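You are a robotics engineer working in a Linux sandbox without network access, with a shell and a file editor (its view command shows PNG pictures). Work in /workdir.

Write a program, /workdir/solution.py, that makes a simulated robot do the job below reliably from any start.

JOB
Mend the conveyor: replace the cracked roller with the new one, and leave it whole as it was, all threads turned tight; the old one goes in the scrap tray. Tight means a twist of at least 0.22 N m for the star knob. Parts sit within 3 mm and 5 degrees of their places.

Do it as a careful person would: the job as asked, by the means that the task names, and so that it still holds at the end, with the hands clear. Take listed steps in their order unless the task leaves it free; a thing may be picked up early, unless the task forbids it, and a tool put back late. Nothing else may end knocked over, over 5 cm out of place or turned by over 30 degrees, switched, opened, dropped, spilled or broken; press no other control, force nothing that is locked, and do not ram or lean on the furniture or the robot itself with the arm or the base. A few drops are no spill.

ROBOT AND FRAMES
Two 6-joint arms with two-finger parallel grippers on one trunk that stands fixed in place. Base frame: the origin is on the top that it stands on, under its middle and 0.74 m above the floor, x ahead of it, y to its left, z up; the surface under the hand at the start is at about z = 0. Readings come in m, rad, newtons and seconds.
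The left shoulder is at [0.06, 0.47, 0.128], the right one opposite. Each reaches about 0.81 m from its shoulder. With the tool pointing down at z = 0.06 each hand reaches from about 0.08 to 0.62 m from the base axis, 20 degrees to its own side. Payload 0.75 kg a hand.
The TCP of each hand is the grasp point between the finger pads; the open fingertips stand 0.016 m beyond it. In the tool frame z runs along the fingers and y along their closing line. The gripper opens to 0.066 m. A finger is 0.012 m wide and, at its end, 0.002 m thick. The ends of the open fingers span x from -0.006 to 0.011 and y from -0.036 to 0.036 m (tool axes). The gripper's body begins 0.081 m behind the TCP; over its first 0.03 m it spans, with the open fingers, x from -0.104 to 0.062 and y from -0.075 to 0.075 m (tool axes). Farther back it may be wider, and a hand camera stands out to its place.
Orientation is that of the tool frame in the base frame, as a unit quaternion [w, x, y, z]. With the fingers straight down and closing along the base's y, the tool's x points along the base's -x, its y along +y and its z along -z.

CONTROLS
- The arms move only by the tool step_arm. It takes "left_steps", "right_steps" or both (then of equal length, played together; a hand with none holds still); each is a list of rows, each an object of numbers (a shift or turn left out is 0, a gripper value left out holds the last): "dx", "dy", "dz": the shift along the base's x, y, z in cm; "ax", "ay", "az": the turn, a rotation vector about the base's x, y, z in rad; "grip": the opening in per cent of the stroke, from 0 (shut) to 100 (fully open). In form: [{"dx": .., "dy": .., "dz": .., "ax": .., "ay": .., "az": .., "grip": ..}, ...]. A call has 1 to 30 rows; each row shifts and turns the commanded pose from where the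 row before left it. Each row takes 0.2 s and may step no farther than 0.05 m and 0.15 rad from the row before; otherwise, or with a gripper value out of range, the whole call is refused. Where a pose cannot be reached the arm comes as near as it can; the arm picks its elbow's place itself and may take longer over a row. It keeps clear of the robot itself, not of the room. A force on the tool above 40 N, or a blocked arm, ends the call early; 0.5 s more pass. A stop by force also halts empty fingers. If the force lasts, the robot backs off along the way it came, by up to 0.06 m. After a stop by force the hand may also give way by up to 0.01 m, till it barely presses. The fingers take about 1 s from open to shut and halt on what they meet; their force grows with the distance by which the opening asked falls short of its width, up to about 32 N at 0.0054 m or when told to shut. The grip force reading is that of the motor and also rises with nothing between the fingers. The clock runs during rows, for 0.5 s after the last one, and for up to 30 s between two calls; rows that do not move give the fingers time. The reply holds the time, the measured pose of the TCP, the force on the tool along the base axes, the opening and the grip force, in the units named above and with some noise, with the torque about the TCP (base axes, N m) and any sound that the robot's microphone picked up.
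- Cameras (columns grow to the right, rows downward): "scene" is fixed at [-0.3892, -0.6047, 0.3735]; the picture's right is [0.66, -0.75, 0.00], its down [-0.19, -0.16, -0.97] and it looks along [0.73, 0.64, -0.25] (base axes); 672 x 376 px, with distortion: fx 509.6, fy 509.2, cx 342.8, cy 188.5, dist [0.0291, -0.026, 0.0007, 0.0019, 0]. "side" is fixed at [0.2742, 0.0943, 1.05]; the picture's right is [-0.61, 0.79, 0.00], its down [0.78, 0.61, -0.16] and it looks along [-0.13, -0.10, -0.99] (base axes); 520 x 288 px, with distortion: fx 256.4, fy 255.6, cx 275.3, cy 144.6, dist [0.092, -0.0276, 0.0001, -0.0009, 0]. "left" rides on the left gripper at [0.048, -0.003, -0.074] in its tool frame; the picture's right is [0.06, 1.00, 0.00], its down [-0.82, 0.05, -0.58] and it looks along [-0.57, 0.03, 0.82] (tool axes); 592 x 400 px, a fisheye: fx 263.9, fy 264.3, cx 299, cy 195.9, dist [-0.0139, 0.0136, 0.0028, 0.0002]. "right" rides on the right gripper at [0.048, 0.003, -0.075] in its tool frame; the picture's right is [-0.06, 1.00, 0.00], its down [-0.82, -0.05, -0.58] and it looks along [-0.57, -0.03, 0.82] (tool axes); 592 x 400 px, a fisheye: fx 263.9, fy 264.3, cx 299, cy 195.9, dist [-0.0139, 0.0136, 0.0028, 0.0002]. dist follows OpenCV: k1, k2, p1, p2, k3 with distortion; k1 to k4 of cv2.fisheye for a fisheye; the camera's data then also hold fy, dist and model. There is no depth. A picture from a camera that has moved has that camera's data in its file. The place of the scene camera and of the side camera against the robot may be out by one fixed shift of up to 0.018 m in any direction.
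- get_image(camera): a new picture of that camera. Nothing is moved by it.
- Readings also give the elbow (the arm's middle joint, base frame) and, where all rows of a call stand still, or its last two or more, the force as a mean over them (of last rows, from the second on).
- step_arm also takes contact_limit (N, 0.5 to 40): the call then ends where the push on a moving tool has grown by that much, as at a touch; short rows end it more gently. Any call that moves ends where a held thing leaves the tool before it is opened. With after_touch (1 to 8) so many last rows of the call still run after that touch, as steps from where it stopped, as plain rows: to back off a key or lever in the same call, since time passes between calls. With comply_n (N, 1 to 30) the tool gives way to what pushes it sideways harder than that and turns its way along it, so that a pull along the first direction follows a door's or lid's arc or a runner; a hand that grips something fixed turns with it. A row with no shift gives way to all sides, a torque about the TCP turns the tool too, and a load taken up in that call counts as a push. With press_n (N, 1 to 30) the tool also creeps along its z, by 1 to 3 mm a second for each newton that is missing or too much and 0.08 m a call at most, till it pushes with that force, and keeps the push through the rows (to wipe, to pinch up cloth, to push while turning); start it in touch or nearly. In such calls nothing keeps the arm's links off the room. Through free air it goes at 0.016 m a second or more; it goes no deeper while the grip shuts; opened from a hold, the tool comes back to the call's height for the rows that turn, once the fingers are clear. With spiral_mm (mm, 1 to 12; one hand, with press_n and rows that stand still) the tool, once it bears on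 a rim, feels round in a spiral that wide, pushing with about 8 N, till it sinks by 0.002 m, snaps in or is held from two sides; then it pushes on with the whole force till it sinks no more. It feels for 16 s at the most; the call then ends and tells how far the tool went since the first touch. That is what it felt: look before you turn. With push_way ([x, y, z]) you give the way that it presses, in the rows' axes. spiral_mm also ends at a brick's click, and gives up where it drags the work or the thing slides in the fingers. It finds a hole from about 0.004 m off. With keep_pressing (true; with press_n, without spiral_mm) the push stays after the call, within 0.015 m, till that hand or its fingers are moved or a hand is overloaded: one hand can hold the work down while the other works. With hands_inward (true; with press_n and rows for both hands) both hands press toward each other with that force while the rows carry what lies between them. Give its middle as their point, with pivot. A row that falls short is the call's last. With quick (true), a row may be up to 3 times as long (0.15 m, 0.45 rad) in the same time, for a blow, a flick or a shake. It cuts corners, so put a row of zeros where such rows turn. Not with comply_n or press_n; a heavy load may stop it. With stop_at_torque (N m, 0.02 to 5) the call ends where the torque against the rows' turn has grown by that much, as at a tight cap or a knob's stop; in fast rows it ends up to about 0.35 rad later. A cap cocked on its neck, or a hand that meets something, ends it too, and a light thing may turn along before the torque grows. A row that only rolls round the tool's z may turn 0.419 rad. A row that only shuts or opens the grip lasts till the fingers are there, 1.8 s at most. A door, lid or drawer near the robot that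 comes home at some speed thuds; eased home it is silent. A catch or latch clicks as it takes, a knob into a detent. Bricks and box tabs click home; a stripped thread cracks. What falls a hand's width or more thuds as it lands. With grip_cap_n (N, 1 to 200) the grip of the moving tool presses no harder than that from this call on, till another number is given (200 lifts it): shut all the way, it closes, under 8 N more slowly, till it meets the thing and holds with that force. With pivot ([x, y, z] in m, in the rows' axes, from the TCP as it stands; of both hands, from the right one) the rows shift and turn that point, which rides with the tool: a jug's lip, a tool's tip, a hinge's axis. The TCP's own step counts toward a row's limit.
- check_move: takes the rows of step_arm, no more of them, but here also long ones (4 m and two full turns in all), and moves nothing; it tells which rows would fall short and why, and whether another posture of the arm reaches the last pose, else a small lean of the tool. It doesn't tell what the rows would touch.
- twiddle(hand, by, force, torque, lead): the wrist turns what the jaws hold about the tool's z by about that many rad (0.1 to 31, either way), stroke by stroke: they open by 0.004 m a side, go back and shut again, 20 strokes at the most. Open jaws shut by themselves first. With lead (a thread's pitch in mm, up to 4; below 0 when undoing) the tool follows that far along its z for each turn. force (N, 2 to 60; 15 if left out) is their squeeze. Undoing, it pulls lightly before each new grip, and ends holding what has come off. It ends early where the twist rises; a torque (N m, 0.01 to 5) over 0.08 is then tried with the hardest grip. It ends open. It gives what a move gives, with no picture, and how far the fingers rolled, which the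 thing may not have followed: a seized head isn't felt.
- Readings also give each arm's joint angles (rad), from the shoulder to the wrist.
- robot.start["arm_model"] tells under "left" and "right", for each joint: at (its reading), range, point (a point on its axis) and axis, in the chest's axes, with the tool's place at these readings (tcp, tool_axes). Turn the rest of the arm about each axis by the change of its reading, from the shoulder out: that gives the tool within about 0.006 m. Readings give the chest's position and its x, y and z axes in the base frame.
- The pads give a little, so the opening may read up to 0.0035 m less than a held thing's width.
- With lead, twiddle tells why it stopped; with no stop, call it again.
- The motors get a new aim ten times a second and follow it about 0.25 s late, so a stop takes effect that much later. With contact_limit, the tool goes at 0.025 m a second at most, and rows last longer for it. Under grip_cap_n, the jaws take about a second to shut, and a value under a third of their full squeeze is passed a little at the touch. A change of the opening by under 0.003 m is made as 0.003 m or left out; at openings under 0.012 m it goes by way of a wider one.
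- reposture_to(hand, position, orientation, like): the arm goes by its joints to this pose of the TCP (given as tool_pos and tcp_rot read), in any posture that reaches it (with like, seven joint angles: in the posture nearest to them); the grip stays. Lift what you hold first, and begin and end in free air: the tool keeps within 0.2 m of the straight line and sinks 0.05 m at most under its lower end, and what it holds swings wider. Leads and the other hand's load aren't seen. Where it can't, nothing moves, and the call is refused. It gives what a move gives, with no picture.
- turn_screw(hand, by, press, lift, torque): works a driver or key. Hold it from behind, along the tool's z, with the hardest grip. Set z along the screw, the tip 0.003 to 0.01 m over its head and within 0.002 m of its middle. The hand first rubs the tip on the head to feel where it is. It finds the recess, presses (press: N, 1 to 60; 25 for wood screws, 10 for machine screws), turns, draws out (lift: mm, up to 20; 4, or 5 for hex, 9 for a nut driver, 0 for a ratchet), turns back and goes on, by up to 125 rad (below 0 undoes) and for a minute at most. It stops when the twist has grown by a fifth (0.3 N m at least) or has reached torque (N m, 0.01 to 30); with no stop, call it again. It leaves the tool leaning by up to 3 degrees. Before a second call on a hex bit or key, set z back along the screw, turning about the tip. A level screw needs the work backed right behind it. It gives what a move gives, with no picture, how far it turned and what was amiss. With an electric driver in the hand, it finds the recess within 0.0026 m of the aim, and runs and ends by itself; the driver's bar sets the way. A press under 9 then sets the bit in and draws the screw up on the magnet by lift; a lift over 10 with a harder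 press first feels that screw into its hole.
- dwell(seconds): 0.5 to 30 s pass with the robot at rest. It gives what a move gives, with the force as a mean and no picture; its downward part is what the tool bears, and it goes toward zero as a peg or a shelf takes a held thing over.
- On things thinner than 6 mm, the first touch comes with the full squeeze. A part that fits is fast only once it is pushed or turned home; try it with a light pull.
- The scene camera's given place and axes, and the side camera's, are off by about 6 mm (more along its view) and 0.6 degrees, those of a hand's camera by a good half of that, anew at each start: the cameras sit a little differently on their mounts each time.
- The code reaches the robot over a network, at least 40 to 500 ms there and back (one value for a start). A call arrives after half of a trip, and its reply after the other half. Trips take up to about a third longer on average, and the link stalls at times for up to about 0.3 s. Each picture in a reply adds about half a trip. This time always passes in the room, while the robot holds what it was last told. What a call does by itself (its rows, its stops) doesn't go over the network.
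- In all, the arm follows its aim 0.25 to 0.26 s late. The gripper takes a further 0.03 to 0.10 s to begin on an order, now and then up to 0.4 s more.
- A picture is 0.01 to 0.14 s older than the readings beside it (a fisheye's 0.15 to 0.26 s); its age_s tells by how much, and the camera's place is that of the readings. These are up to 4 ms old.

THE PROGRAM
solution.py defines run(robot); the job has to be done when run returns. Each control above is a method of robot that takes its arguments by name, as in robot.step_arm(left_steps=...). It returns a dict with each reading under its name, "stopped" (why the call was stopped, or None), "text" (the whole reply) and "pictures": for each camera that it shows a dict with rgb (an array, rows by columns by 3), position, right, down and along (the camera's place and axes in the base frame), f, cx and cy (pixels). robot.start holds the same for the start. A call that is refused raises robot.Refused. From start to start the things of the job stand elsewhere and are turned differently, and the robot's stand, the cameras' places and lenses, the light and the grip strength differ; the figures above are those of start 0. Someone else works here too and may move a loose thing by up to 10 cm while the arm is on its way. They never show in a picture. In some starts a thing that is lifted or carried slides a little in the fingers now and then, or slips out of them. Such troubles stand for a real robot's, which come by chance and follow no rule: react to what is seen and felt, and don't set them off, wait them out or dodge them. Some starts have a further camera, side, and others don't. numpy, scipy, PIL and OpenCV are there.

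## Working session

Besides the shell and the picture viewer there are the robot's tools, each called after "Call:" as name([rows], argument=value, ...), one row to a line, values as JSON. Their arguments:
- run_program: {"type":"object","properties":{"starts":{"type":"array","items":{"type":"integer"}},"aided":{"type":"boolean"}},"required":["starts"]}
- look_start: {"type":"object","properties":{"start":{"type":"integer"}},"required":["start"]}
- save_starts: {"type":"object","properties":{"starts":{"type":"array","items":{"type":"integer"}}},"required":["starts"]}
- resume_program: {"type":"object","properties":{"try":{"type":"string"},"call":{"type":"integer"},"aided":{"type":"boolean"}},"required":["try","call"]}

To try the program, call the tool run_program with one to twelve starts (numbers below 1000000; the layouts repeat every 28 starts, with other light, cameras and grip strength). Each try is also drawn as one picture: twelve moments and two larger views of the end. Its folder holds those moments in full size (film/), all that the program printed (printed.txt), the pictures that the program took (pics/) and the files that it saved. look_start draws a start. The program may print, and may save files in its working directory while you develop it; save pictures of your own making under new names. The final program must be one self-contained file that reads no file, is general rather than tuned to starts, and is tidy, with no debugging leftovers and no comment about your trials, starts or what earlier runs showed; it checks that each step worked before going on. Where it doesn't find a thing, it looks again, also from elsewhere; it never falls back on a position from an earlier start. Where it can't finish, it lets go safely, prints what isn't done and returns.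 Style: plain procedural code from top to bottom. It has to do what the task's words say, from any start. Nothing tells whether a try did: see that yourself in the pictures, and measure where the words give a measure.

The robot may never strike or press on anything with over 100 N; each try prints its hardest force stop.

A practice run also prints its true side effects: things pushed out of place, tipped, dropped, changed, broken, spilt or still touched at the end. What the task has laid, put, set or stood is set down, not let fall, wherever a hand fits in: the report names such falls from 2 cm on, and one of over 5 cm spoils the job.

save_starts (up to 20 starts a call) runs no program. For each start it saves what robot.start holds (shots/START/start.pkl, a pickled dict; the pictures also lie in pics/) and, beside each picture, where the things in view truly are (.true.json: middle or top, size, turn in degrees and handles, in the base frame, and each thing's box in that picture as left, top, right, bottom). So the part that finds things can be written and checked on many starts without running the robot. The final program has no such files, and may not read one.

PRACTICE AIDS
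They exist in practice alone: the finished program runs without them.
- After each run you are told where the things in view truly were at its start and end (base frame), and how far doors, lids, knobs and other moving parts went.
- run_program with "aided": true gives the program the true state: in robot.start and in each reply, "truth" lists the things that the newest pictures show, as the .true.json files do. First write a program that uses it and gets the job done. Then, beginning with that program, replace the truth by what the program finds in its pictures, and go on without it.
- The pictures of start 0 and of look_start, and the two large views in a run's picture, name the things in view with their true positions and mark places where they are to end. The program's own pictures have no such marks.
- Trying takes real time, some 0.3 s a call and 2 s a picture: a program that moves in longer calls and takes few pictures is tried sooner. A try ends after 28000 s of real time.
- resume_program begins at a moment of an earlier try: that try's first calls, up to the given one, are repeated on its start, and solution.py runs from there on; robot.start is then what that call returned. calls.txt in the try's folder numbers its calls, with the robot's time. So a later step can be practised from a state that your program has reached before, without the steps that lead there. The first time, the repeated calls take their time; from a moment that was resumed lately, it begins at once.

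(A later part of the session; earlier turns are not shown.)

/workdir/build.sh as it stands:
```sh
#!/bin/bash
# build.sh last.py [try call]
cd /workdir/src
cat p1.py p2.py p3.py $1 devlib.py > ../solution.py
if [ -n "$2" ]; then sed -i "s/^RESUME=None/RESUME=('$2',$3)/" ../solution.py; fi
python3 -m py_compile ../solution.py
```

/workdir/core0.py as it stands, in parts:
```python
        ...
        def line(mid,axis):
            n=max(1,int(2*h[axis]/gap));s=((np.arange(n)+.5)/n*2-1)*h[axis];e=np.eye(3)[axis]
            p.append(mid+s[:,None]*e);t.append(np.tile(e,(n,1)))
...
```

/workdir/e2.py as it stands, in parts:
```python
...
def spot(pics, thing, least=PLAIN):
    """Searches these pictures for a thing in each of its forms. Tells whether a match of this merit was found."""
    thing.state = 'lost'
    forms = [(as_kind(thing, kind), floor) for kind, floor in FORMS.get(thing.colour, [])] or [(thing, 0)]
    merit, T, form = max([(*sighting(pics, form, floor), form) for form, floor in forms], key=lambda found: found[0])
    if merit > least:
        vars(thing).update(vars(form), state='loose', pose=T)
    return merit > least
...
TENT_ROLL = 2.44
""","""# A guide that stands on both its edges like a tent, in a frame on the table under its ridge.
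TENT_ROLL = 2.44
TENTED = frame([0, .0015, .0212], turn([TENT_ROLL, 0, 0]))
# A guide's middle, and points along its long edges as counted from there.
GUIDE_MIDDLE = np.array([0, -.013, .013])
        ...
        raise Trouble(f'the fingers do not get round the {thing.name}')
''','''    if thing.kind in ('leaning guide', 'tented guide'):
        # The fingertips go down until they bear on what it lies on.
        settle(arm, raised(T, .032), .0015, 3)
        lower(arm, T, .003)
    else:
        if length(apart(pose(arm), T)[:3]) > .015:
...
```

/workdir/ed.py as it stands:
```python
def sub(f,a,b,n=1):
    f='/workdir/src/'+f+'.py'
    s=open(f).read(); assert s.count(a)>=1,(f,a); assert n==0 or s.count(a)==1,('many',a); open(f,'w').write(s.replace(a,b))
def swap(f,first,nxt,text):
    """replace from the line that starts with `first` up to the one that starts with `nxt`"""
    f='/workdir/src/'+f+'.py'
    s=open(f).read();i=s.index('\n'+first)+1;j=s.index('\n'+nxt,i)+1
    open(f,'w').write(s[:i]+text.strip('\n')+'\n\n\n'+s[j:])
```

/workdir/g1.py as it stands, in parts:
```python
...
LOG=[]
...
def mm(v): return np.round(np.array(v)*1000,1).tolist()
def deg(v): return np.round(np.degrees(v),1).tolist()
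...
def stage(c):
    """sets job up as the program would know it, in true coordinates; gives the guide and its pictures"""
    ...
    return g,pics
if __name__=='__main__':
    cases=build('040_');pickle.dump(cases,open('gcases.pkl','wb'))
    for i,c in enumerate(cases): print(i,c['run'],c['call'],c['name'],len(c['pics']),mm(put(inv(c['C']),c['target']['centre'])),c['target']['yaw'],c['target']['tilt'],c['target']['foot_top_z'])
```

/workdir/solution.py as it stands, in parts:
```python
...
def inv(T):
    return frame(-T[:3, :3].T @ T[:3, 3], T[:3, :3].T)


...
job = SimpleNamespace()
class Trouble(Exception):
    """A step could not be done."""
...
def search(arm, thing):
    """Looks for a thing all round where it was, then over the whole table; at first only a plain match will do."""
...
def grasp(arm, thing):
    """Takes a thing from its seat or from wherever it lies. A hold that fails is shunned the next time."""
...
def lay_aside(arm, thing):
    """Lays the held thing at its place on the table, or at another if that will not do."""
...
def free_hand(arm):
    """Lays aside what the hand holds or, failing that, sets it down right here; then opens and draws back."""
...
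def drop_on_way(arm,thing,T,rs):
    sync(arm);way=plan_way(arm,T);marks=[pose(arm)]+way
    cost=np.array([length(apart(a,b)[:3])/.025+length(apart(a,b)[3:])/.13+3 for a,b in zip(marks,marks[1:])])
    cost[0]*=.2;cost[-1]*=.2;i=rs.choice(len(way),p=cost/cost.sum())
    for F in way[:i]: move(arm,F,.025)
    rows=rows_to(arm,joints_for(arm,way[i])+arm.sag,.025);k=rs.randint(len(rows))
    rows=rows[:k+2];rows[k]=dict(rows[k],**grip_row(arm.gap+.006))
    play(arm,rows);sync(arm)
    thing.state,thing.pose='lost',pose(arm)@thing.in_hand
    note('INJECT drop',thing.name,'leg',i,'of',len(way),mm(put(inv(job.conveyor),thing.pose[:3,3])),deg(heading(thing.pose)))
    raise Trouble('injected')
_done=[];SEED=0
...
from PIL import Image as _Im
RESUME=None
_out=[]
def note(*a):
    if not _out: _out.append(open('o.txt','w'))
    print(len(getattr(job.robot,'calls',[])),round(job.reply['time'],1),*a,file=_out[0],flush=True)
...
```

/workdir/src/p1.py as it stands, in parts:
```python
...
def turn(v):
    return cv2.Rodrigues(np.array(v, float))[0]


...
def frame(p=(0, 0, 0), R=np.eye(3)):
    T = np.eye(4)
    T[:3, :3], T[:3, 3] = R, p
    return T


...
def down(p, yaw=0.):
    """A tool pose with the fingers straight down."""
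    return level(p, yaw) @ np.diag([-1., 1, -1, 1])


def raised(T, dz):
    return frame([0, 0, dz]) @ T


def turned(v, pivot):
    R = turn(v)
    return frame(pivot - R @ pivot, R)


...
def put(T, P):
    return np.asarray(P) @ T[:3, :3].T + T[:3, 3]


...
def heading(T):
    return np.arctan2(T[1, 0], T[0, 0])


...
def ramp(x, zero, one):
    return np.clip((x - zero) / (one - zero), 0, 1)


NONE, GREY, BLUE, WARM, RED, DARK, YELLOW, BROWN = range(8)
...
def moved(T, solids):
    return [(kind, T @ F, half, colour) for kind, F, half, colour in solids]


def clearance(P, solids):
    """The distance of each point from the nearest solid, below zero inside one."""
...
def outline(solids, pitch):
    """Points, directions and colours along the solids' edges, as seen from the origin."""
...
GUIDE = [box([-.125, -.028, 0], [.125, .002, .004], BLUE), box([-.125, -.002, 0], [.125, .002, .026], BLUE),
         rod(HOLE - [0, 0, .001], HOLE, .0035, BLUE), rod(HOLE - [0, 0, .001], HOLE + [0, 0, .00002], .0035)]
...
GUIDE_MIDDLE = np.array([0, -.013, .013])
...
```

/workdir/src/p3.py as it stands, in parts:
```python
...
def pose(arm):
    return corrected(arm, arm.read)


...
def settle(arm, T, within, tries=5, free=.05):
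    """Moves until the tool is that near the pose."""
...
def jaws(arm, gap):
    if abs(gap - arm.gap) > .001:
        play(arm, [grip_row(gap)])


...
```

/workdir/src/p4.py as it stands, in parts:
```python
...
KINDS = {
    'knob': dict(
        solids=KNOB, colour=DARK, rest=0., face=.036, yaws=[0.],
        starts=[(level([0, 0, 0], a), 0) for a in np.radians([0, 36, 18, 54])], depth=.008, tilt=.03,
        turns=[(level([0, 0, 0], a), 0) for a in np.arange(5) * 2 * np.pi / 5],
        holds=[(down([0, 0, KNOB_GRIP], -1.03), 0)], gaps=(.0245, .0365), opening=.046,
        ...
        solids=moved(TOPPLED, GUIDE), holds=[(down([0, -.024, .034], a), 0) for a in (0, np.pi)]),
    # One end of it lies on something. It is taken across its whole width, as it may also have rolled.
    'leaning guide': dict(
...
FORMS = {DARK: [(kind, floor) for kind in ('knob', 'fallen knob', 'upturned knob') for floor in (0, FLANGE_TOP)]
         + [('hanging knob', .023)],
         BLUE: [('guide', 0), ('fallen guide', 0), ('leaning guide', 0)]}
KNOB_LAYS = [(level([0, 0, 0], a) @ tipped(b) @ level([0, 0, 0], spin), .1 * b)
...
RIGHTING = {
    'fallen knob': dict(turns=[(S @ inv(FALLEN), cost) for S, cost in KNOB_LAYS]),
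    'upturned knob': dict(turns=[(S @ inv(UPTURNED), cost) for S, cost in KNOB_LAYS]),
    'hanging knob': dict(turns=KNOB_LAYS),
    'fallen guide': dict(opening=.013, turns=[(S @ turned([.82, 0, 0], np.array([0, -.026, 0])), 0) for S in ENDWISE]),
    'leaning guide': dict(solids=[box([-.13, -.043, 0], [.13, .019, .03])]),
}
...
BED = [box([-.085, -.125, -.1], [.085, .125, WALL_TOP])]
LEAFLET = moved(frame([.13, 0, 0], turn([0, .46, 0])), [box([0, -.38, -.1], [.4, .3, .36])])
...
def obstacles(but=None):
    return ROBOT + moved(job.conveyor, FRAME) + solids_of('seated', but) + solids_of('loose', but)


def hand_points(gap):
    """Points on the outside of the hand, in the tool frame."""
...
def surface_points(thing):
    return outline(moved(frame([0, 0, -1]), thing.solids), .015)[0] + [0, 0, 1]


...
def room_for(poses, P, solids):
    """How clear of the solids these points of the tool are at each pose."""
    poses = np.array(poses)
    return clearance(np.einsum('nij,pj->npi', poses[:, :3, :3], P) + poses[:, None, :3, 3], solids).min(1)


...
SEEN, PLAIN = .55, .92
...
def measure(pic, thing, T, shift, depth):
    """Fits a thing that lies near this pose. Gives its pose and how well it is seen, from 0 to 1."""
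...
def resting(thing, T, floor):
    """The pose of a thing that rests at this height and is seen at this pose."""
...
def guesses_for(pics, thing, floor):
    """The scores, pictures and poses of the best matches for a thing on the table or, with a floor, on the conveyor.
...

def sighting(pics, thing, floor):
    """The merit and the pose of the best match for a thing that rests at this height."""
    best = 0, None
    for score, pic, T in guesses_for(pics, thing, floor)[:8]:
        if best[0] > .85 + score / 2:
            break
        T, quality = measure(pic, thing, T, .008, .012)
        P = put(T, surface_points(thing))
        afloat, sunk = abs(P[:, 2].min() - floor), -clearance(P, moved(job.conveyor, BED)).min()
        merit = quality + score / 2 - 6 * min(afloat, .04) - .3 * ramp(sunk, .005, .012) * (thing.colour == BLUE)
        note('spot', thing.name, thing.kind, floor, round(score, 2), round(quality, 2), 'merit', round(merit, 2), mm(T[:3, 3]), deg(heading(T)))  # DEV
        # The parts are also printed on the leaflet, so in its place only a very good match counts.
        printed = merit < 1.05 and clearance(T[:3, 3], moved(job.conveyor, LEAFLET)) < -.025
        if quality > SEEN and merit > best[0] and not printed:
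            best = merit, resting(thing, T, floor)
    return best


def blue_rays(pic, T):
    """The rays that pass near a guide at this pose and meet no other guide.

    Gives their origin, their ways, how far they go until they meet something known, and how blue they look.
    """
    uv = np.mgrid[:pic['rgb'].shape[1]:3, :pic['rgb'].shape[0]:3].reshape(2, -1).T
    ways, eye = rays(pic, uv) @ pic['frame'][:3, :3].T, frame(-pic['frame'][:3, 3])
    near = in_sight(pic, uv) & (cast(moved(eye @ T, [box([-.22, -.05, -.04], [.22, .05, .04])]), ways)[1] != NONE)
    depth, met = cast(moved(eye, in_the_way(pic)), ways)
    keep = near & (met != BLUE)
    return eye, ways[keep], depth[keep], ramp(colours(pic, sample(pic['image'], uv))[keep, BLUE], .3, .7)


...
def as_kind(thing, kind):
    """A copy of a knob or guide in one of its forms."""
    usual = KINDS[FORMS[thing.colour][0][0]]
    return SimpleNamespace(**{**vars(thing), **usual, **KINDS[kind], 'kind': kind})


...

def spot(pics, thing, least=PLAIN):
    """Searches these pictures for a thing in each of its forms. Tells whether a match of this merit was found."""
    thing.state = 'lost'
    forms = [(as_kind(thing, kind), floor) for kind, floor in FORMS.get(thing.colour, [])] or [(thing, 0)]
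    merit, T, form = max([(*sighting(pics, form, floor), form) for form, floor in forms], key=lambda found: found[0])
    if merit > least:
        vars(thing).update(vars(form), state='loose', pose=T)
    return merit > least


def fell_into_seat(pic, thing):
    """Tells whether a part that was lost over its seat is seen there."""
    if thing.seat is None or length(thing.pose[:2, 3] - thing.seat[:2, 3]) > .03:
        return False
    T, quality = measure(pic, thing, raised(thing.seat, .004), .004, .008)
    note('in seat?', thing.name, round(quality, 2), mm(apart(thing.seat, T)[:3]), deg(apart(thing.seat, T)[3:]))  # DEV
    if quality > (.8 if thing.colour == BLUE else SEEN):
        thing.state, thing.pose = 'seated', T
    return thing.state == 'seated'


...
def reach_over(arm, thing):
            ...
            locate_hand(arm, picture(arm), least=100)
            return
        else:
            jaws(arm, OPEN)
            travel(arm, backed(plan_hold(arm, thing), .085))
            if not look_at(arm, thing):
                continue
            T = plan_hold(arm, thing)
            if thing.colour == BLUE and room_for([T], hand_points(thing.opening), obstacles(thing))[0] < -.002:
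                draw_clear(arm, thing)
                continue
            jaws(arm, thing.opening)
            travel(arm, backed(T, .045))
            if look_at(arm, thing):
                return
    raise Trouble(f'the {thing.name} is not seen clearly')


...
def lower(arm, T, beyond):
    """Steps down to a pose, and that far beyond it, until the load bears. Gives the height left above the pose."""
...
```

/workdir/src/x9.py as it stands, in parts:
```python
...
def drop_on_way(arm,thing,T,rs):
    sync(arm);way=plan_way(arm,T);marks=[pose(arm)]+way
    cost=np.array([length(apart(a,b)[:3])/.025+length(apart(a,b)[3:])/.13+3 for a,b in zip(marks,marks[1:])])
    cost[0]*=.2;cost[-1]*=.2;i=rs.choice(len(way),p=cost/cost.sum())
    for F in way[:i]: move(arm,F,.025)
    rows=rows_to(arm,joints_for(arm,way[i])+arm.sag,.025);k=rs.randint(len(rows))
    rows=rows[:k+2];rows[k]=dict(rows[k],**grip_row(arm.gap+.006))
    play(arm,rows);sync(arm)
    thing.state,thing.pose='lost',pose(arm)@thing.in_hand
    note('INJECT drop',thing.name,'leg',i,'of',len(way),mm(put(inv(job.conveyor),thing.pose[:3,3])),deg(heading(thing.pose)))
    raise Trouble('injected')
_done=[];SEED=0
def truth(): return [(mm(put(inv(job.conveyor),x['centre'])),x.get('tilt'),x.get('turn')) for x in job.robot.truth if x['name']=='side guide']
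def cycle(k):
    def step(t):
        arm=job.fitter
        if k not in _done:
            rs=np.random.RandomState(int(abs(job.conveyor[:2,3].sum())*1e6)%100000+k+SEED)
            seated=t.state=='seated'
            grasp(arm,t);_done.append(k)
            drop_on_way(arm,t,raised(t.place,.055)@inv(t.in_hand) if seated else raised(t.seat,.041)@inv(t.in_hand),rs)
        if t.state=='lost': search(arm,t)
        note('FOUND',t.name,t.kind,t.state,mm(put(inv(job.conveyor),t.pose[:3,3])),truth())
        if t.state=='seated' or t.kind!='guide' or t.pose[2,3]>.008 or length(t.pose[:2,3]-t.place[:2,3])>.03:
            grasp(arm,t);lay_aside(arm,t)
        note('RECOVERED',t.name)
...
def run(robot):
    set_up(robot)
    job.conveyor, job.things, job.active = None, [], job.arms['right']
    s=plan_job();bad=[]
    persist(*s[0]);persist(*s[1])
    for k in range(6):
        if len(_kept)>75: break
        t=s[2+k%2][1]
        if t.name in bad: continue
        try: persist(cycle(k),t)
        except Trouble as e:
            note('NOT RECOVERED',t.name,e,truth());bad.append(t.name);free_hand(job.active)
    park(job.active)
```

```bash
cd /workdir; cat > e3.py <<'E'
from ed import *
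sub('p1',"""# A guide that stands on both its edges like a tent, in a frame on the table under its ridge.
TENT_ROLL = 2.44
TENTED = frame([0, .0015, .0212], turn([TENT_ROLL, 0, 0]))
""","""# A guide that stands on both its edges like a tent, over the same middle line.
TENT_ROLL = 2.44
TENTED = frame([0, -.0145, .0212], turn([TENT_ROLL, 0, 0]))
""")
sub('p4',"""    # One end of it lies on something.""","""    # It is taken aslant, with one fingertip on the table beside an edge and the other on the far slope.
    'tented guide': dict(
        solids=moved(TENTED, GUIDE), face=.012, gaps=(.02, .0345), opening=.046, shifts=[.004, .003, .003, .15, .04, .01],
        holds=[(frame([x, -.013 + s * .027, 0], turn([-s * .5, 0, 0])) @ down([0, -s * .023, .016], a), .2 * abs(x))
               for x in (0, -.03, .03) for s in (-1, 1) for a in (0, np.pi)]),
    # One end of it lies on something.""")
sub('p4',"""BLUE: [('guide', 0), ('fallen guide', 0), ('leaning guide', 0)]}""","""BLUE: [(kind, 0) for kind in ('guide', 'fallen guide', 'tented guide', 'leaning guide')]}""")
sub('p4',"""    'leaning guide': dict(solids=[box""","""    'tented guide': dict(opening=.04, turns=[(S @ turned([s * 1.45, 0, 0], np.array([0, -.013 - s * .017, 0])), 0)
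                                             for S in ENDWISE for s in (-1, 1)]),
    'leaning guide': dict(solids=[box""")
sub('p4',"""        # The fingertips go down until they bear on what it lies on.
        settle(arm, raised(T, .032), .0015, 3)
        lower(arm, T, .003)
""","""        # The fingertips go down until they bear on what it lies on, and once more when they are nearly round it.
        settle(arm, raised(T, .032), .0015, 3)
        for gap in (arm.gap, .037):
            jaws(arm, gap)
            lower(arm, T, .006)
""")
sub('p4',"""            if thing.colour == BLUE and room_for([T], hand_points(thing.opening), obstacles(thing))[0] < -.002:
""","""            if thing.kind in ('guide', 'fallen guide') \\
                    and room_for([T], hand_points(thing.opening), obstacles(thing))[0] < -.002:
""")
E
python3 e3.py
cat > g7.py <<'E'
exec(open('g1.py').read().split("if __name__")[0])
K=KINDS['tented guide']
for H,c in K['holds'][:4]:
    P=put(H,[[0,s*g/2,.0165] for g in (.046,.03) for s in (-1,1)]);print(mm(P[:,1:]),deg(np.arccos(-H[2,2])))
    print('   ',[(round(float(np.degrees(np.arccos(-(S@H)[2,2])))),mm(put(S@H,hand_points(.04))[:,2].min()),mm(put(S,outline(moved(frame([0,0,-1]),K['solids']),.015)[0]+[0,0,1])[:,2].min())) for S,_ in RIGHTING['tented guide']['turns']])
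cases=pickle.load(open('gcases.pkl','rb'))
for i in map(int,sys.argv[1:]):
    c=cases[i];g,pics=stage(c);t0=time.time();del LOG[:]
    pics=pics[:1]
    ok=spot(pics,g);best={}
    for l in LOG:
        if l[0]=='spot': best[l[2]]=max(best.get(l[2],-9),l[7])
    print(i,'tilt',c['target']['tilt'],ok,g.kind,mm(put(g.pose,[0,-.013,0])-c['target']['centre']),{k[:4]:float(v) for k,v in best.items()},'%.0fs'%(time.time()-t0),flush=True)
E
(python3 g7.py 27 45 1 2 9 11 > /tmp/a.txt 2>&1 &  python3 g7.py 13 26 29 34 53 60 > /tmp/b.txt 2>&1; wait); cat /tmp/a.txt; tail -6 /tmp/b.txt
```

```text
[[-39.8, -0.4], [0.6, 21.6], [-32.7, 3.4], [-6.4, 17.8]] 28.6
    [(54, 6.5, -2.5), (112, -104.0, -2.5), (54, 6.5, -2.5), (112, -104.0, -2.5)]
[[0.6, 21.6], [-39.8, -0.4], [-6.4, 17.8], [-32.7, 3.4]] 28.6
    [(54, 6.5, -2.5), (112, -104.0, -2.5), (54, 6.5, -2.5), (112, -104.0, -2.5)]
[[-26.6, 21.6], [13.8, -0.4], [-19.6, 17.8], [6.7, 3.4]] 28.6
    [(112, -104.0, -2.5), (54, 6.5, -2.5), (112, -104.0, -2.5), (54, 6.5, -2.5)]
[[13.8, -0.4], [-26.6, 21.6], [6.7, 3.4], [-19.6, 17.8]] 28.6
    [(112, -104.0, -2.5), (54, 6.5, -2.5), (112, -104.0, -2.5), (54, 6.5, -2.5)]
27 tilt 140 True tented guide [-1.0, -0.0, -3.0] {'guid': 1.12, 'fall': 1.08, 'tent': 1.34, 'lean': 1.0} 29s
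45 tilt 140 True tented guide [-1.0, 0.8, -3.0] {'guid': 0.95, 'fall': 1.03, 'tent': 1.32, 'lean': 0.93} 19s
1 tilt 0 True guide [0.6, -0.3, -13.0] {'guid': 1.36, 'fall': 0.95, 'tent': 0.9, 'lean': 1.21} 24s
2 tilt 90 True fallen guide [2.9, 0.7, -15.0] {'guid': 1.15, 'fall': 1.4, 'tent': 0.92, 'lean': 1.0} 26s
9 tilt 90 True fallen guide [0.3, -0.5, -15.0] {'guid': 1.09, 'fall': 1.25, 'tent': 0.85, 'lean': 0.92} 18s
11 tilt 0 True guide [-0.4, 0.8, -13.0] {'guid': 1.36, 'fall': 1.01, 'tent': 0.89, 'lean': 1.2} 25s
13 tilt 90 True fallen guide [2.2, -0.6, -15.0] {'guid': 1.15, 'fall': 1.41, 'tent': 0.86, 'lean': 1.01} 37s
26 tilt 0 True guide [1.2, -0.5, -13.0] {'guid': 1.31, 'fall': 1.27, 'tent': 0.97, 'lean': 1.19} 17s
29 tilt 0 True guide [15.1, 13.6, -13.0] {'guid': 1.42, 'fall': 1.1, 'tent': 0.95, 'lean': 1.24} 26s
34 tilt 0 True guide [20.0, 26.1, -13.0] {'guid': 1.31, 'fall': 1.25, 'tent': 0.91, 'lean': 1.2} 15s
53 tilt 90 True fallen guide [-6.1, 0.1, -15.0] {'guid': 0.99, 'fall': 1.01, 'tent': 0.89, 'lean': 0.92} 9s
60 tilt 0 True guide [0.8, -0.5, -13.0] {'guid': 1.46, 'fall': 1.0, 'tent': 1.19, 'lean': 1.32} 19s
```

```bash
cd /workdir; mkdir -p states; cat > mkstate.py <<'E'
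"""replays a recorded injection run with its own code and saves the job's state after each injected drop"""
import sys,pickle,os,re
run=sys.argv[1];last=int(sys.argv[2]);os.makedirs('/tmp/mk'+run,exist_ok=True);os.chdir('/tmp/mk'+run)
class Handover(BaseException): pass
class Stub:
    class Refused(Exception): pass
    start=None
    def __getattr__(s,n):
        def f(**kw): raise Handover()
        return f
src=open(f'/workdir/runs/{run}/solution.py').read().replace('RESUME=None',f'RESUME={(run,last)!r}')
src=src.replace("    raise Trouble('injected')","    SAVE(thing);raise Trouble('injected')")
ns={'__name__':'old'}
def SAVE(thing):
    j=ns['job'];n=len(j.robot.calls)
    pickle.dump(dict({k:v for k,v in vars(j).items() if k not in('robot','reply')},lost=thing,time=j.reply['time']),open(f'/workdir/states/{run}_{n}.pkl','wb'));print(run,n,j.reply['time'],flush=True)
ns['SAVE']=SAVE
exec(src,ns)
try: ns['run'](Stub())
except Handover: pass
E
cat > src/x10.py <<'E'
# resume harness: takes over the saved state after an injected drop and recovers the guide
def truth(): return [(mm(put(inv(job.conveyor),x['centre'])),x.get('tilt')) for x in job.robot.truth if x['name']=='side guide']
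def recover(t):
    arm=job.fitter
    if t.state=='lost': search(arm,t)
    note('FOUND',t.name,t.kind,t.state,mm(put(inv(job.conveyor),put(t.pose,GUIDE_MIDDLE))),truth())
    if t.state=='seated' or t.kind!='guide':
        grasp(arm,t);lay_aside(arm,t)
    note('RECOVERED',t.name)
def run(robot):
    import glob,pickle
    s=min([pickle.load(open(f,'rb')) for f in glob.glob('/workdir/states/*.pkl')],key=lambda s:abs(s['time']-robot.start['time']))
    vars(job).update(s,robot=robot,reply=robot.start)
    note('state',s['time'])
    for attempt in range(4):
        try:
            free_hand(job.active);recover(s['lost']);break
        except Trouble as trouble:
            note('TROUBLE',trouble)
            if 'not found' in str(trouble): break
CAP=600
E
(for x in "040_start2 336" "040_start5 139" "040_start6 303"; do python3 mkstate.py $x; done > /tmp/a.txt 2>&1 &  for x in "040_start1 198" "040_start7 217" "040_start4 459" ; do python3 mkstate.py $x; done > /tmp/b.txt 2>&1; wait); cat /tmp/a.txt /tmp/b.txt; sed -n 334,338p runs/040_start2/calls.txt | cut -c1-150
```

```text
040_start2 138 272.9
040_start2 180 327.7
040_start2 224 426.1
040_start2 246 471.6
040_start2 336 618.4
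real 105 cpu 104 pics 36
040_start5 139 273.2
real 24 cpu 24 pics 11
040_start6 141 307.6
040_start6 204 430.9
040_start6 281 667.4
040_start6 303 717.7
real 172 cpu 171 pics 31
040_start1 139 269.7
040_start1 198 366.0
real 35 cpu 35 pics 17
040_start7 149 320.2
040_start7 169 371.8
040_start7 217 502.5
real 93 cpu 93 pics 19
040_start4 137 302.7
040_start4 181 420.7
040_start4 232 510.1
040_start4 459 1078.2
real 279 cpu 278 pics 52
334 615.5 s step_arm
335 617.6 s step_arm
336 618.4 s reposture_to
337 619.6 s step_arm
338 621.4 s step_arm
```

```bash
cd /workdir; ls states; ./build.sh "p4.py x10.py"; echo built $?
```

```text
040_start1_139.pkl
040_start1_198.pkl
040_start2_138.pkl
040_start2_180.pkl
040_start2_224.pkl
040_start2_246.pkl
040_start2_336.pkl
040_start4_137.pkl
040_start4_181.pkl
040_start4_232.pkl
040_start4_459.pkl
040_start5_139.pkl
040_start6_141.pkl
040_start6_204.pkl
040_start6_281.pkl
040_start6_303.pkl
040_start7_149.pkl
040_start7_169.pkl
040_start7_217.pkl
built 0
```

Call:
resume_program(try="040_start2", call=336, aided=true)

```text
start 2: the program ran to its end; ended at 925 s after 132 calls; force stops 2, the hardest at 42 N; side effects: none; picture: runs/041_start2/film.png
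truly, at the start (base frame, m): yellow roller middle [0.23, -0.03, 0.046], turned -90.0 degrees; yellow roller middle [0.23, -0.09, 0.046], turned -90.0 degrees; new roller middle [0.373, -0.086, 0.016], turned -171.0 degrees; yellow roller middle [0.23, -0.21, 0.046], turned -90.0 degrees; side guide middle [0.3, -0.12, 0.063], turned -90.0 degrees; side guide middle [0.16, -0.12, 0.063], turned 90.0 degrees; star knob middle [0.302, -0.121, 0.075], turned -90.0 degrees; star knob middle [0.158, -0.121, 0.075], turned -90.0 degrees; cracked roller middle [0.23, -0.15, 0.046], turned -90.0 degrees; scrap top [0.228, 0.159, 0.004], turned -67.0 degrees; leaflet middle [0.535, -0.214, 0.133], turned -96.0 degrees; scrap tray middle [0.228, 0.159, 0.018], turned -67.0 degrees
truly, at the end (base frame, m): yellow roller middle [0.23, -0.03, 0.045], turned -90.0 degrees; yellow roller middle [0.23, -0.09, 0.045], turned -90.0 degrees; new roller middle [0.373, -0.086, 0.016], turned -171.0 degrees; yellow roller middle [0.23, -0.21, 0.045], turned -90.0 degrees; side guide middle [0.017, -0.203, 0.013], turned -91.0 degrees; side guide middle [0.306, -0.543, 0.013], turned 179.0 degrees; star knob middle [0.308, -0.402, 0.021], turned 3.0 degrees; star knob middle [-0.049, -0.204, 0.021], turned -18.0 degrees; cracked roller middle [0.23, -0.15, 0.045], turned -90.0 degrees; scrap top [0.228, 0.159, 0.004], turned -67.0 degrees; scrap tray middle [0.228, 0.159, 0.018], turned -67.0 degrees; leaflet middle [0.535, -0.214, 0.133], turned -96.0 degrees
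real 494 cpu 225 pics 18
```

```bash
cd /workdir; grep -vE "settle|spot .* merit (-|0\.[0-9])" runs/041_start2/o.txt | cut -c1-175 | head -150
```

```text
0 618.4 state 618.4
3 622.7 choose 4 of 9 cost 0.006 room 91.2 stretch 438.9 lean [0.0, 0.0]
4 623.6 travel right cost 0.0 [[175.5, -107.5, 169.4], [173.8, -121.1, 170.0]]
6 627.0 locate right 248 0.84 [1.6, -2.3, -0.3] [-0.3, 1.5, -3.4] at [-56.5, -0.9, 169.0] roll 1.2
6 627.0 in seat? near guide 0 [0.0, 0.0, 4.0] [0.0, 0.0, 0.0]
6 627.0 choose 4 of 9 cost 0.008 room 89.5 stretch 438.7 lean [0.0, 0.0]
7 631.4 travel right cost 0.0 [[174.8, -121.1, 168.9], [173.8, -121.1, 170.0]]
9 635.6 locate right 241 0.94 [1.0, -2.3, 0.2] [-0.3, 1.8, -3.3] at [-58.6, -2.3, 170.0] roll -0.9
9 635.6 in seat? near guide 0 [0.0, 0.0, 4.0] [0.0, 0.0, 0.0]
9 635.6 choose 2 of 9 cost 0.207 room 82.8 stretch 470.6 lean [0.0, 0.0]
10 640.4 travel right cost 0.0 [[173.0, -121.3, 170.7], [123.8, -71.1, 170.0]]
12 644.6 locate right 215 0.87 [0.6, -4.7, 0.7] [-0.2, 1.6, -3.0] at [-107.5, 44.7, 172.1] roll -2.8
12 644.6 in seat? near guide 0 [0.0, 0.0, 4.0] [0.0, 0.0, 0.0]
12 644.6 silhouette 3 0.94 [-128.8, -21.1, 1.0] tilt 141.2 pitch -0.6
12 644.6 spot near guide guide 0 0.79 0.73 merit 1.06 [121.3, -139.4, 10.9] -89.8
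12 644.6 spot near guide fallen guide 0 0.81 0.71 merit 1.08 [123.2, -139.5, 6.1] -89.8
12 644.6 spot near guide fallen guide 0 0.7 0.83 merit 1.17 [121.5, -132.1, -0.8] -89.7
12 644.6 spot near guide tented guide 0 0.87 1.0 merit 1.43 [116.1, -139.4, 0.4] -89.7
12 644.6 spot near guide leaning guide 0 0.69 0.66 merit 1.0 [121.3, -131.4, 14.7] -89.6
12 644.6 FOUND near guide tented guide loose [-128.5, -20.4, 13.0] [([-213.9, -84.6, 13.0], 0), ([-128.3, -22.1, 3.0], 140)]
12 644.6 choose 1 of 12 cost 0.351 room -7.3 stretch 344.0 lean [27.5, 0.1]
13 675.5 travel right cost 2.8 [[124.3, -72.3, 180.0], [47.6, -139.6, 180.0]]
17 685.7 locate right 174 0.84 [4.8, -5.1, -0.4] [-0.1, 1.3, -3.5] at [-178.6, -24.3, 100.2] roll 0.5
17 685.7 look near guide 1.0 [1.7, 1.1, -0.1] [-0.4, 0.5, -0.1] True
17 685.7 choose 1 of 12 cost 0.361 room -7.9 stretch 345.8 lean [27.5, 0.1]
19 688.1 travel right cost 1.4 [[52.5, -143.6, 225.0], [68.6, -138.4, 225.0]]
23 692.9 locate right 172 0.86 [6.7, -5.7, -1.0] [-0.4, 1.3, -3.8] at [-162.1, -21.8, 63.7] roll 0.5
23 692.9 look near guide 1.0 [1.5, -0.3, -0.1] [-0.7, 0.3, -0.0] True
23 692.9 choose 1 of 12 cost 0.373 room -8.2 stretch 345.0 lean [27.5, 0.1]
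26 696.9   lower 28.3 [0.2, 1.1, 28.9] [-0.4  0.7  1.8]
27 697.9   lower 24.3 [0.7, 0.4, 24.5] [-0.8  0.   1.5]
28 698.9   lower 20.3 [0.0, -0.6, 20.4] [-0.6  0.4  1.4]
29 699.9   lower 16.3 [0.1, 0.4, 15.6] [0.  1.8 1.9]
30 700.9   lower 12.3 [0.1, -0.5, 12.6] [-0.5  0.   1.5]
31 701.9   lower 8.3 [0.3, 0.0, 8.2] [ 1.3 -1.6  0.7]
32 703.0   lower 4.3 [-0.5, 1.0, 5.1] [-0.5  1.   1.3]
33 704.0   lower 0.3 [-1.1, 0.7, 2.9] [-2.4 -1.9 12.4]
35 706.0   lower -3.0 [-2.2, 0.7, 0.9] [-4.  -2.9 14.6]
36 707.0   lower -7.0 [-2.7, 0.8, 0.7] [-4.9 -7.8 24.1]
37 708.0 grasped near guide 27.0 33.3
38 709.2 STOP stopped in row 4 (right hand): the held thing left the tool; the commanded pose is now the measured one [ 0.2 -0.2 -2.8] 0.01
39 710.0 TROUBLE the near guide has left the fingers
42 714.2 choose 4 of 9 cost 0.007 room 93.8 stretch 415.6 lean [0.0, 0.0]
43 715.0 travel right cost 1.3 [[66.1, -139.3, 210.0], [119.9, -140.4, 210.0]]
47 721.6 locate right 247 0.93 [3.4, -3.1, -0.3] [-0.3, 1.6, -3.2] at [-114.0, -20.0, 170.4] roll 1.4
47 721.6 choose 4 of 9 cost 0.008 room 87.4 stretch 413.5 lean [0.0, 0.0]
48 722.8 travel right cost 0.0 [[117.8, -139.2, 170.3], [119.9, -140.4, 170.0]]
50 727.0 locate right 217 0.88 [1.8, -2.6, -0.8] [-0.4, 1.8, -3.2] at [-112.0, -21.0, 169.0] roll -0.7
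50 727.0 choose 1 of 9 cost 0.058 room 80.0 stretch 410.3 lean [0.0, 0.0]
51 728.2 travel right cost 0.0 [[119.4, -140.1, 169.1], [69.9, -140.4, 170.0]]
53 732.4 locate right 104 0.74 [2.4, -4.4, -0.5] [-0.5, 1.6, -3.3] at [-159.3, -24.0, 170.7] roll -2.7
53 732.4 silhouette 3 0.95 [-127.4, -19.1, 1.0] tilt 136.9 pitch 0.0
53 732.4 spot near guide guide 0 0.94 0.72 merit 1.09 [112.1, -139.7, 17.3] -89.6
53 732.4 spot near guide tented guide 0 0.91 1.0 merit 1.45 [117.5, -139.2, -1.1] -89.6
53 732.4 FOUND near guide tented guide loose [-126.5, -20.3, 13.0] [([-213.9, -84.6, 13.0], 0), ([-129.3, -22.1, 3.0], 140)]
53 732.4 choose 1 of 12 cost 0.351 room -7.3 stretch 342.6 lean [27.5, 0.2]
54 763.3 travel right cost 1.8 [[71.7, -144.3, 171.3], [49.6, -139.6, 99.7]]
57 770.7 locate right 177 0.86 [5.0, -4.3, -1.3] [-0.6, 1.4, -3.4] at [-178.9, -21.7, 96.2] roll 0.5
57 770.7 look near guide 1.0 [-0.3, -0.2, -0.1] [-0.5, 0.5, -0.2] True
57 770.7 choose 1 of 12 cost 0.364 room -7.9 stretch 343.1 lean [27.5, 0.1]
59 773.0 travel right cost 1.5 [[52.5, -140.8, 240.0], [68.6, -139.4, 240.0]]
63 778.4 locate right 165 0.82 [6.3, -5.8, -1.1] [-0.5, 1.2, -3.7] at [-162.5, -21.9, 64.6] roll 0.5
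63 778.4 look near guide 1.0 [0.9, 0.7, -0.1] [-0.8, 0.4, -0.0] True
63 778.4 choose 1 of 12 cost 0.379 room -8.3 stretch 345.1 lean [27.5, 0.1]
66 782.3   lower 28.4 [-0.6, -1.2, 27.9] [-0.4  1.2  2.3]
67 783.5   lower 24.4 [0.2, 0.1, 22.8] [ 0.  -2.   0.2]
68 784.7   lower 20.4 [-0.2, 1.4, 20.6] [-1.4  0.3  2. ]
69 785.7   lower 16.4 [-0.0, -0.4, 16.4] [0.4 0.8 1.4]
70 786.7   lower 12.4 [-0.3, -0.0, 12.5] [0.7 1.  1.7]
71 787.7   lower 8.4 [0.1, 0.2, 8.3] [-0.9  1.4  2. ]
72 788.7   lower 4.4 [0.1, 0.4, 4.9] [-0.1  0.7  1.1]
73 789.7   lower 0.4 [0.1, 0.5, 3.1] [-0.5 -0.4 10.1]
75 791.6   lower -3.1 [-1.2, 0.1, 0.8] [-0.8 -3.6 13.1]
76 792.6   lower -7.1 [-1.7, 0.1, 0.5] [-4.1 -9.6 24. ]
77 793.8 grasped near guide 27.2 32.8
78 795.6 place near guide [312.0, -536.0] -0.4 merit 7.9 24
78 795.6 aim 2 of 4 cost 0.008 room 28.8
79 797.7 travel right cost 0.9 [[89.6, -136.2, 180.0], [311.8, -588.1, 180.0]]
83 806.5 held near guide 282 0.99 [0.9, 0.9, 1.8] [-9.0, 0.3, 0.2]  is [1.0, -11.2, 38.2]
85 809.9   lower 13.0 [-0.6, 0.6, 12.0] [-0.7  1.   0.1]
86 810.9   lower 9.0 [-0.4, 0.2, 9.3] [-1.1  0.2 -0.7]
87 812.1   lower 5.0 [0.0, -0.3, 5.9] [0.8 0.5 0.1]
88 813.0   lower 1.0 [-0.0, -0.2, 0.8] [ 0.8 -1.4  0.1]
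89 814.0   lower -3.0 [-0.5, -0.3, -2.7] [ 0.6 -0.7  0. ]
90 815.0   lower -7.0 [-0.4, -0.4, -3.6] [-4.5 -0.4 12.6]
90 815.0 laid near guide -3.6
92 818.1 TROUBLE the near guide had to be righted first
95 822.0 choose 4 of 9 cost 0.004 room 128.3 stretch 354.2 lean [0.0, 0.0]
96 822.9 travel right cost 0.0 [[311.0, -652.6, 99.9], [311.6, -565.6, 170.0]]
98 825.1 choose 4 of 9 cost 0.009 room 127.5 stretch 354.2 lean [0.0, 0.0]
99 826.1 travel right cost 0.0 [[311.3, -565.5, 174.3], [311.6, -565.6, 170.0]]
101 830.3 locate right 140 0.84 [6.0, -4.5, 3.0] [1.6, 1.3, -3.1] at [83.6, -442.5, 176.8] roll -2.5
101 830.3 choose 4 of 9 cost 0.009 room 118.4 stretch 349.8 lean [0.0, 0.0]
102 831.4 travel right cost 0.0 [[312.5, -562.7, 176.7], [311.6, -565.6, 170.0]]
105 839.4 silhouette 1 0.9 [83.3, -454.8, 16.0] tilt 1.1 pitch 1.1
105 839.4 spot near guide guide 0 0.86 0.91 merit 1.34 [310.8, -586.3, 0.2] 179.9
105 839.4 spot near guide fallen guide 0 0.92 0.93 merit 1.38 [311.2, -589.4, 1.3] -180.0
105 839.4 spot near guide tented guide 0 0.75 0.75 merit 1.03 [312.5, -593.0, -17.2] 179.8
105 839.4 spot near guide leaning guide 0 0.76 0.85 merit 1.21 [310.1, -586.3, 0.8] 179.9
105 839.4 FOUND near guide fallen guide loose [82.7, -456.6, 13.0] [([-213.9, -84.6, 13.0], 0), ([81.3, -446.8, 13.0], 0)]
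105 839.4 choose 1 of 2 cost 0.009 room 68.0 stretch 275.4 lean [0.0, 0.0]
106 861.4 travel right cost 0.0 [[309.2, -565.3, 170.5], [311.4, -565.8, 119.0]]
108 865.6 look near guide 0.48 [41.3, 30.6, 2.4] [2.2, -10.8, 179.6] False
108 865.6 spot near guide guide 0 0.74 0.88 merit 1.25 [311.5, -586.9, 3.6] 179.9
108 865.6 spot near guide tented guide 0 0.62 0.91 merit 1.04 [328.7, -591.4, -26.1] 180.0
108 865.6 spot near guide leaning guide 0 0.64 0.9 merit 1.21 [309.6, -587.0, 9.0] 179.8
108 865.6 choose 1 of 2 cost 0.0 room 48.0 stretch 291.6 lean [0.0, 0.0]
109 892.8 travel right cost 0.0 [[311.7, -564.8, 117.3], [323.8, -586.9, 114.0]]
111 893.8 look near guide 1.0 [0.6, 0.1, -0.1] [1.0, 0.6, 0.2] False
111 893.8   hole [0.99, 0.25]
111 893.8 choose 1 of 2 cost 0.0 room 48.0 stretch 291.9 lean [0.0, 0.0]
113 896.3 travel right cost 0.0 [[323.1, -586.2, 111.7], [324.2, -586.9, 90.0]]
116 898.3 look near guide 0.97 [1.4, 1.0, -0.1] [1.4, 0.4, 0.2] False
116 898.3   hole [1.0, 0.0]
116 898.3 choose 1 of 2 cost 0.0 room 48.0 stretch 292.8 lean [0.0, 0.0]
119 902.7 grasped near guide 3.2 32.6
120 904.3 aim 0 of 1 cost 0.144 room 33.9
121 905.1 travel right cost 1.0 [[323.6, -584.5, 180.0], [299.6, -535.9, 180.0]]
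125 915.3 held near guide 87 0.97 [-0.7, 0.1, -3.2] [-0.0, 0.8, 0.2] [1.0, -1.75] is [11.7, 0.1, 26.7]
127 919.1   lower 11.8 [0.7, -0.2, 12.0] [0.4 0.4 1.1]
128 920.1   lower 7.8 [-0.0, -0.4, 7.3] [ 0.4 -0.3  0.8]
129 921.1   lower 3.8 [0.4, -0.6, 4.6] [ 0.  -0.7  2.4]
130 922.1   lower -0.2 [0.7, 0.2, 2.4] [-4.1  1.  18.7]
130 922.1 laid near guide 2.4
132 925.0 RECOVERED near guide
```

```bash
cd /workdir; cat > e4.py <<'E'
from ed import *
swap('p4','def sighting','def blue_rays','''
def sighting(thing, floor, score, pic, guess):
    """The merit and the pose of a thing that is guessed to rest at this height. The merit is 1 + score / 2 at most."""
    T, quality = measure(pic, thing, guess, .008, .012)
    P = put(T, surface_points(thing))
    afloat, sunk = abs(P[:, 2].min() - floor), -clearance(P, moved(job.conveyor, BED)).min()
    merit = quality + score / 2 - 6 * min(afloat, .04) - .3 * ramp(sunk, .005, .012) * (thing.colour == BLUE)
    note('spot', thing.name, thing.kind, floor, round(score, 2), round(quality, 2), 'merit', round(merit, 2), mm(T[:3, 3]), deg(heading(T)))  # DEV
    # The parts are also printed on the leaflet, so in its place only a very good match counts.
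    printed = merit < 1.05 and clearance(T[:3, 3], moved(job.conveyor, LEAFLET)) < -.025
    return merit * (quality > SEEN and not printed), resting(thing, T, floor)
''')
swap('p4','def spot','def fell_into_seat','''
def spot(pics, thing, least=PLAIN):
    """Searches these pictures for a thing in each of its forms. Tells whether a match of this merit was found."""
    thing.state = 'lost'
    forms = [(as_kind(thing, kind), floor) for kind, floor in FORMS.get(thing.colour, [])] or [(thing, 0)]
    guesses = [(form, floor, *guess) for form, floor in forms for guess in guesses_for(pics, form, floor)[:8]]
    best = least, None, None
    for form, floor, score, pic, guess in sorted(guesses, key=lambda each: -each[2]):
        if 1 + score / 2 > best[0]:
            best = max(best, (*sighting(form, floor, score, pic, guess), form), key=lambda found: found[0])
    if best[1] is not None:
        vars(thing).update(vars(best[2]), state='loose', pose=best[1])
    return best[1] is not None
''')
sub('x9',"_done=[];SEED=0","_done=[];SEED=0;CAP=1150")
sub('x9',"if len(_kept)>75: break","if len(_kept)>75 or _time.time()-job.robot.t0>750: break")
sub('x9',"mm(put(inv(job.conveyor),t.pose[:3,3])),truth())","mm(put(inv(job.conveyor),put(t.pose,GUIDE_MIDDLE))),truth())")
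sub('x9',"cost[0]*=.2;cost[-1]*=.2","cost[0]*=.1;cost[-1]*=.1")
sub('x9',"k=rs.randint(len(rows))","k=int(len(rows)*(rs.rand()**1.6 if thing.pose[2,3]>.03 else 1-.999*rs.rand()**1.6))")
E
python3 e4.py; sed -i 's/job.start_truth//' g7.py; python3 g7.py 27 1 13 26 53 | tail -5; ./build.sh "p4.py x9.py"
```

```text
27 tilt 140 True tented guide [-1.0, -0.0, -3.0] {'fall': 1.08, 'guid': 1.12, 'lean': 1.0, 'tent': 1.34} 11s
1 tilt 0 True guide [0.6, -0.3, -13.0] {'fall': 0.95, 'guid': 1.36} 6s
13 tilt 90 True fallen guide [2.2, -0.6, -15.0] {'guid': 1.15, 'fall': 1.41, 'lean': 1.01} 8s
26 tilt 0 True guide [1.2, -0.5, -13.0] {'fall': 1.27, 'guid': 1.31, 'lean': 1.19, 'tent': 0.97} 16s
53 tilt 90 True fallen guide [-6.1, 0.1, -15.0] {'fall': 1.01, 'guid': 0.99, 'lean': 0.92, 'tent': 0.89} 59s
```

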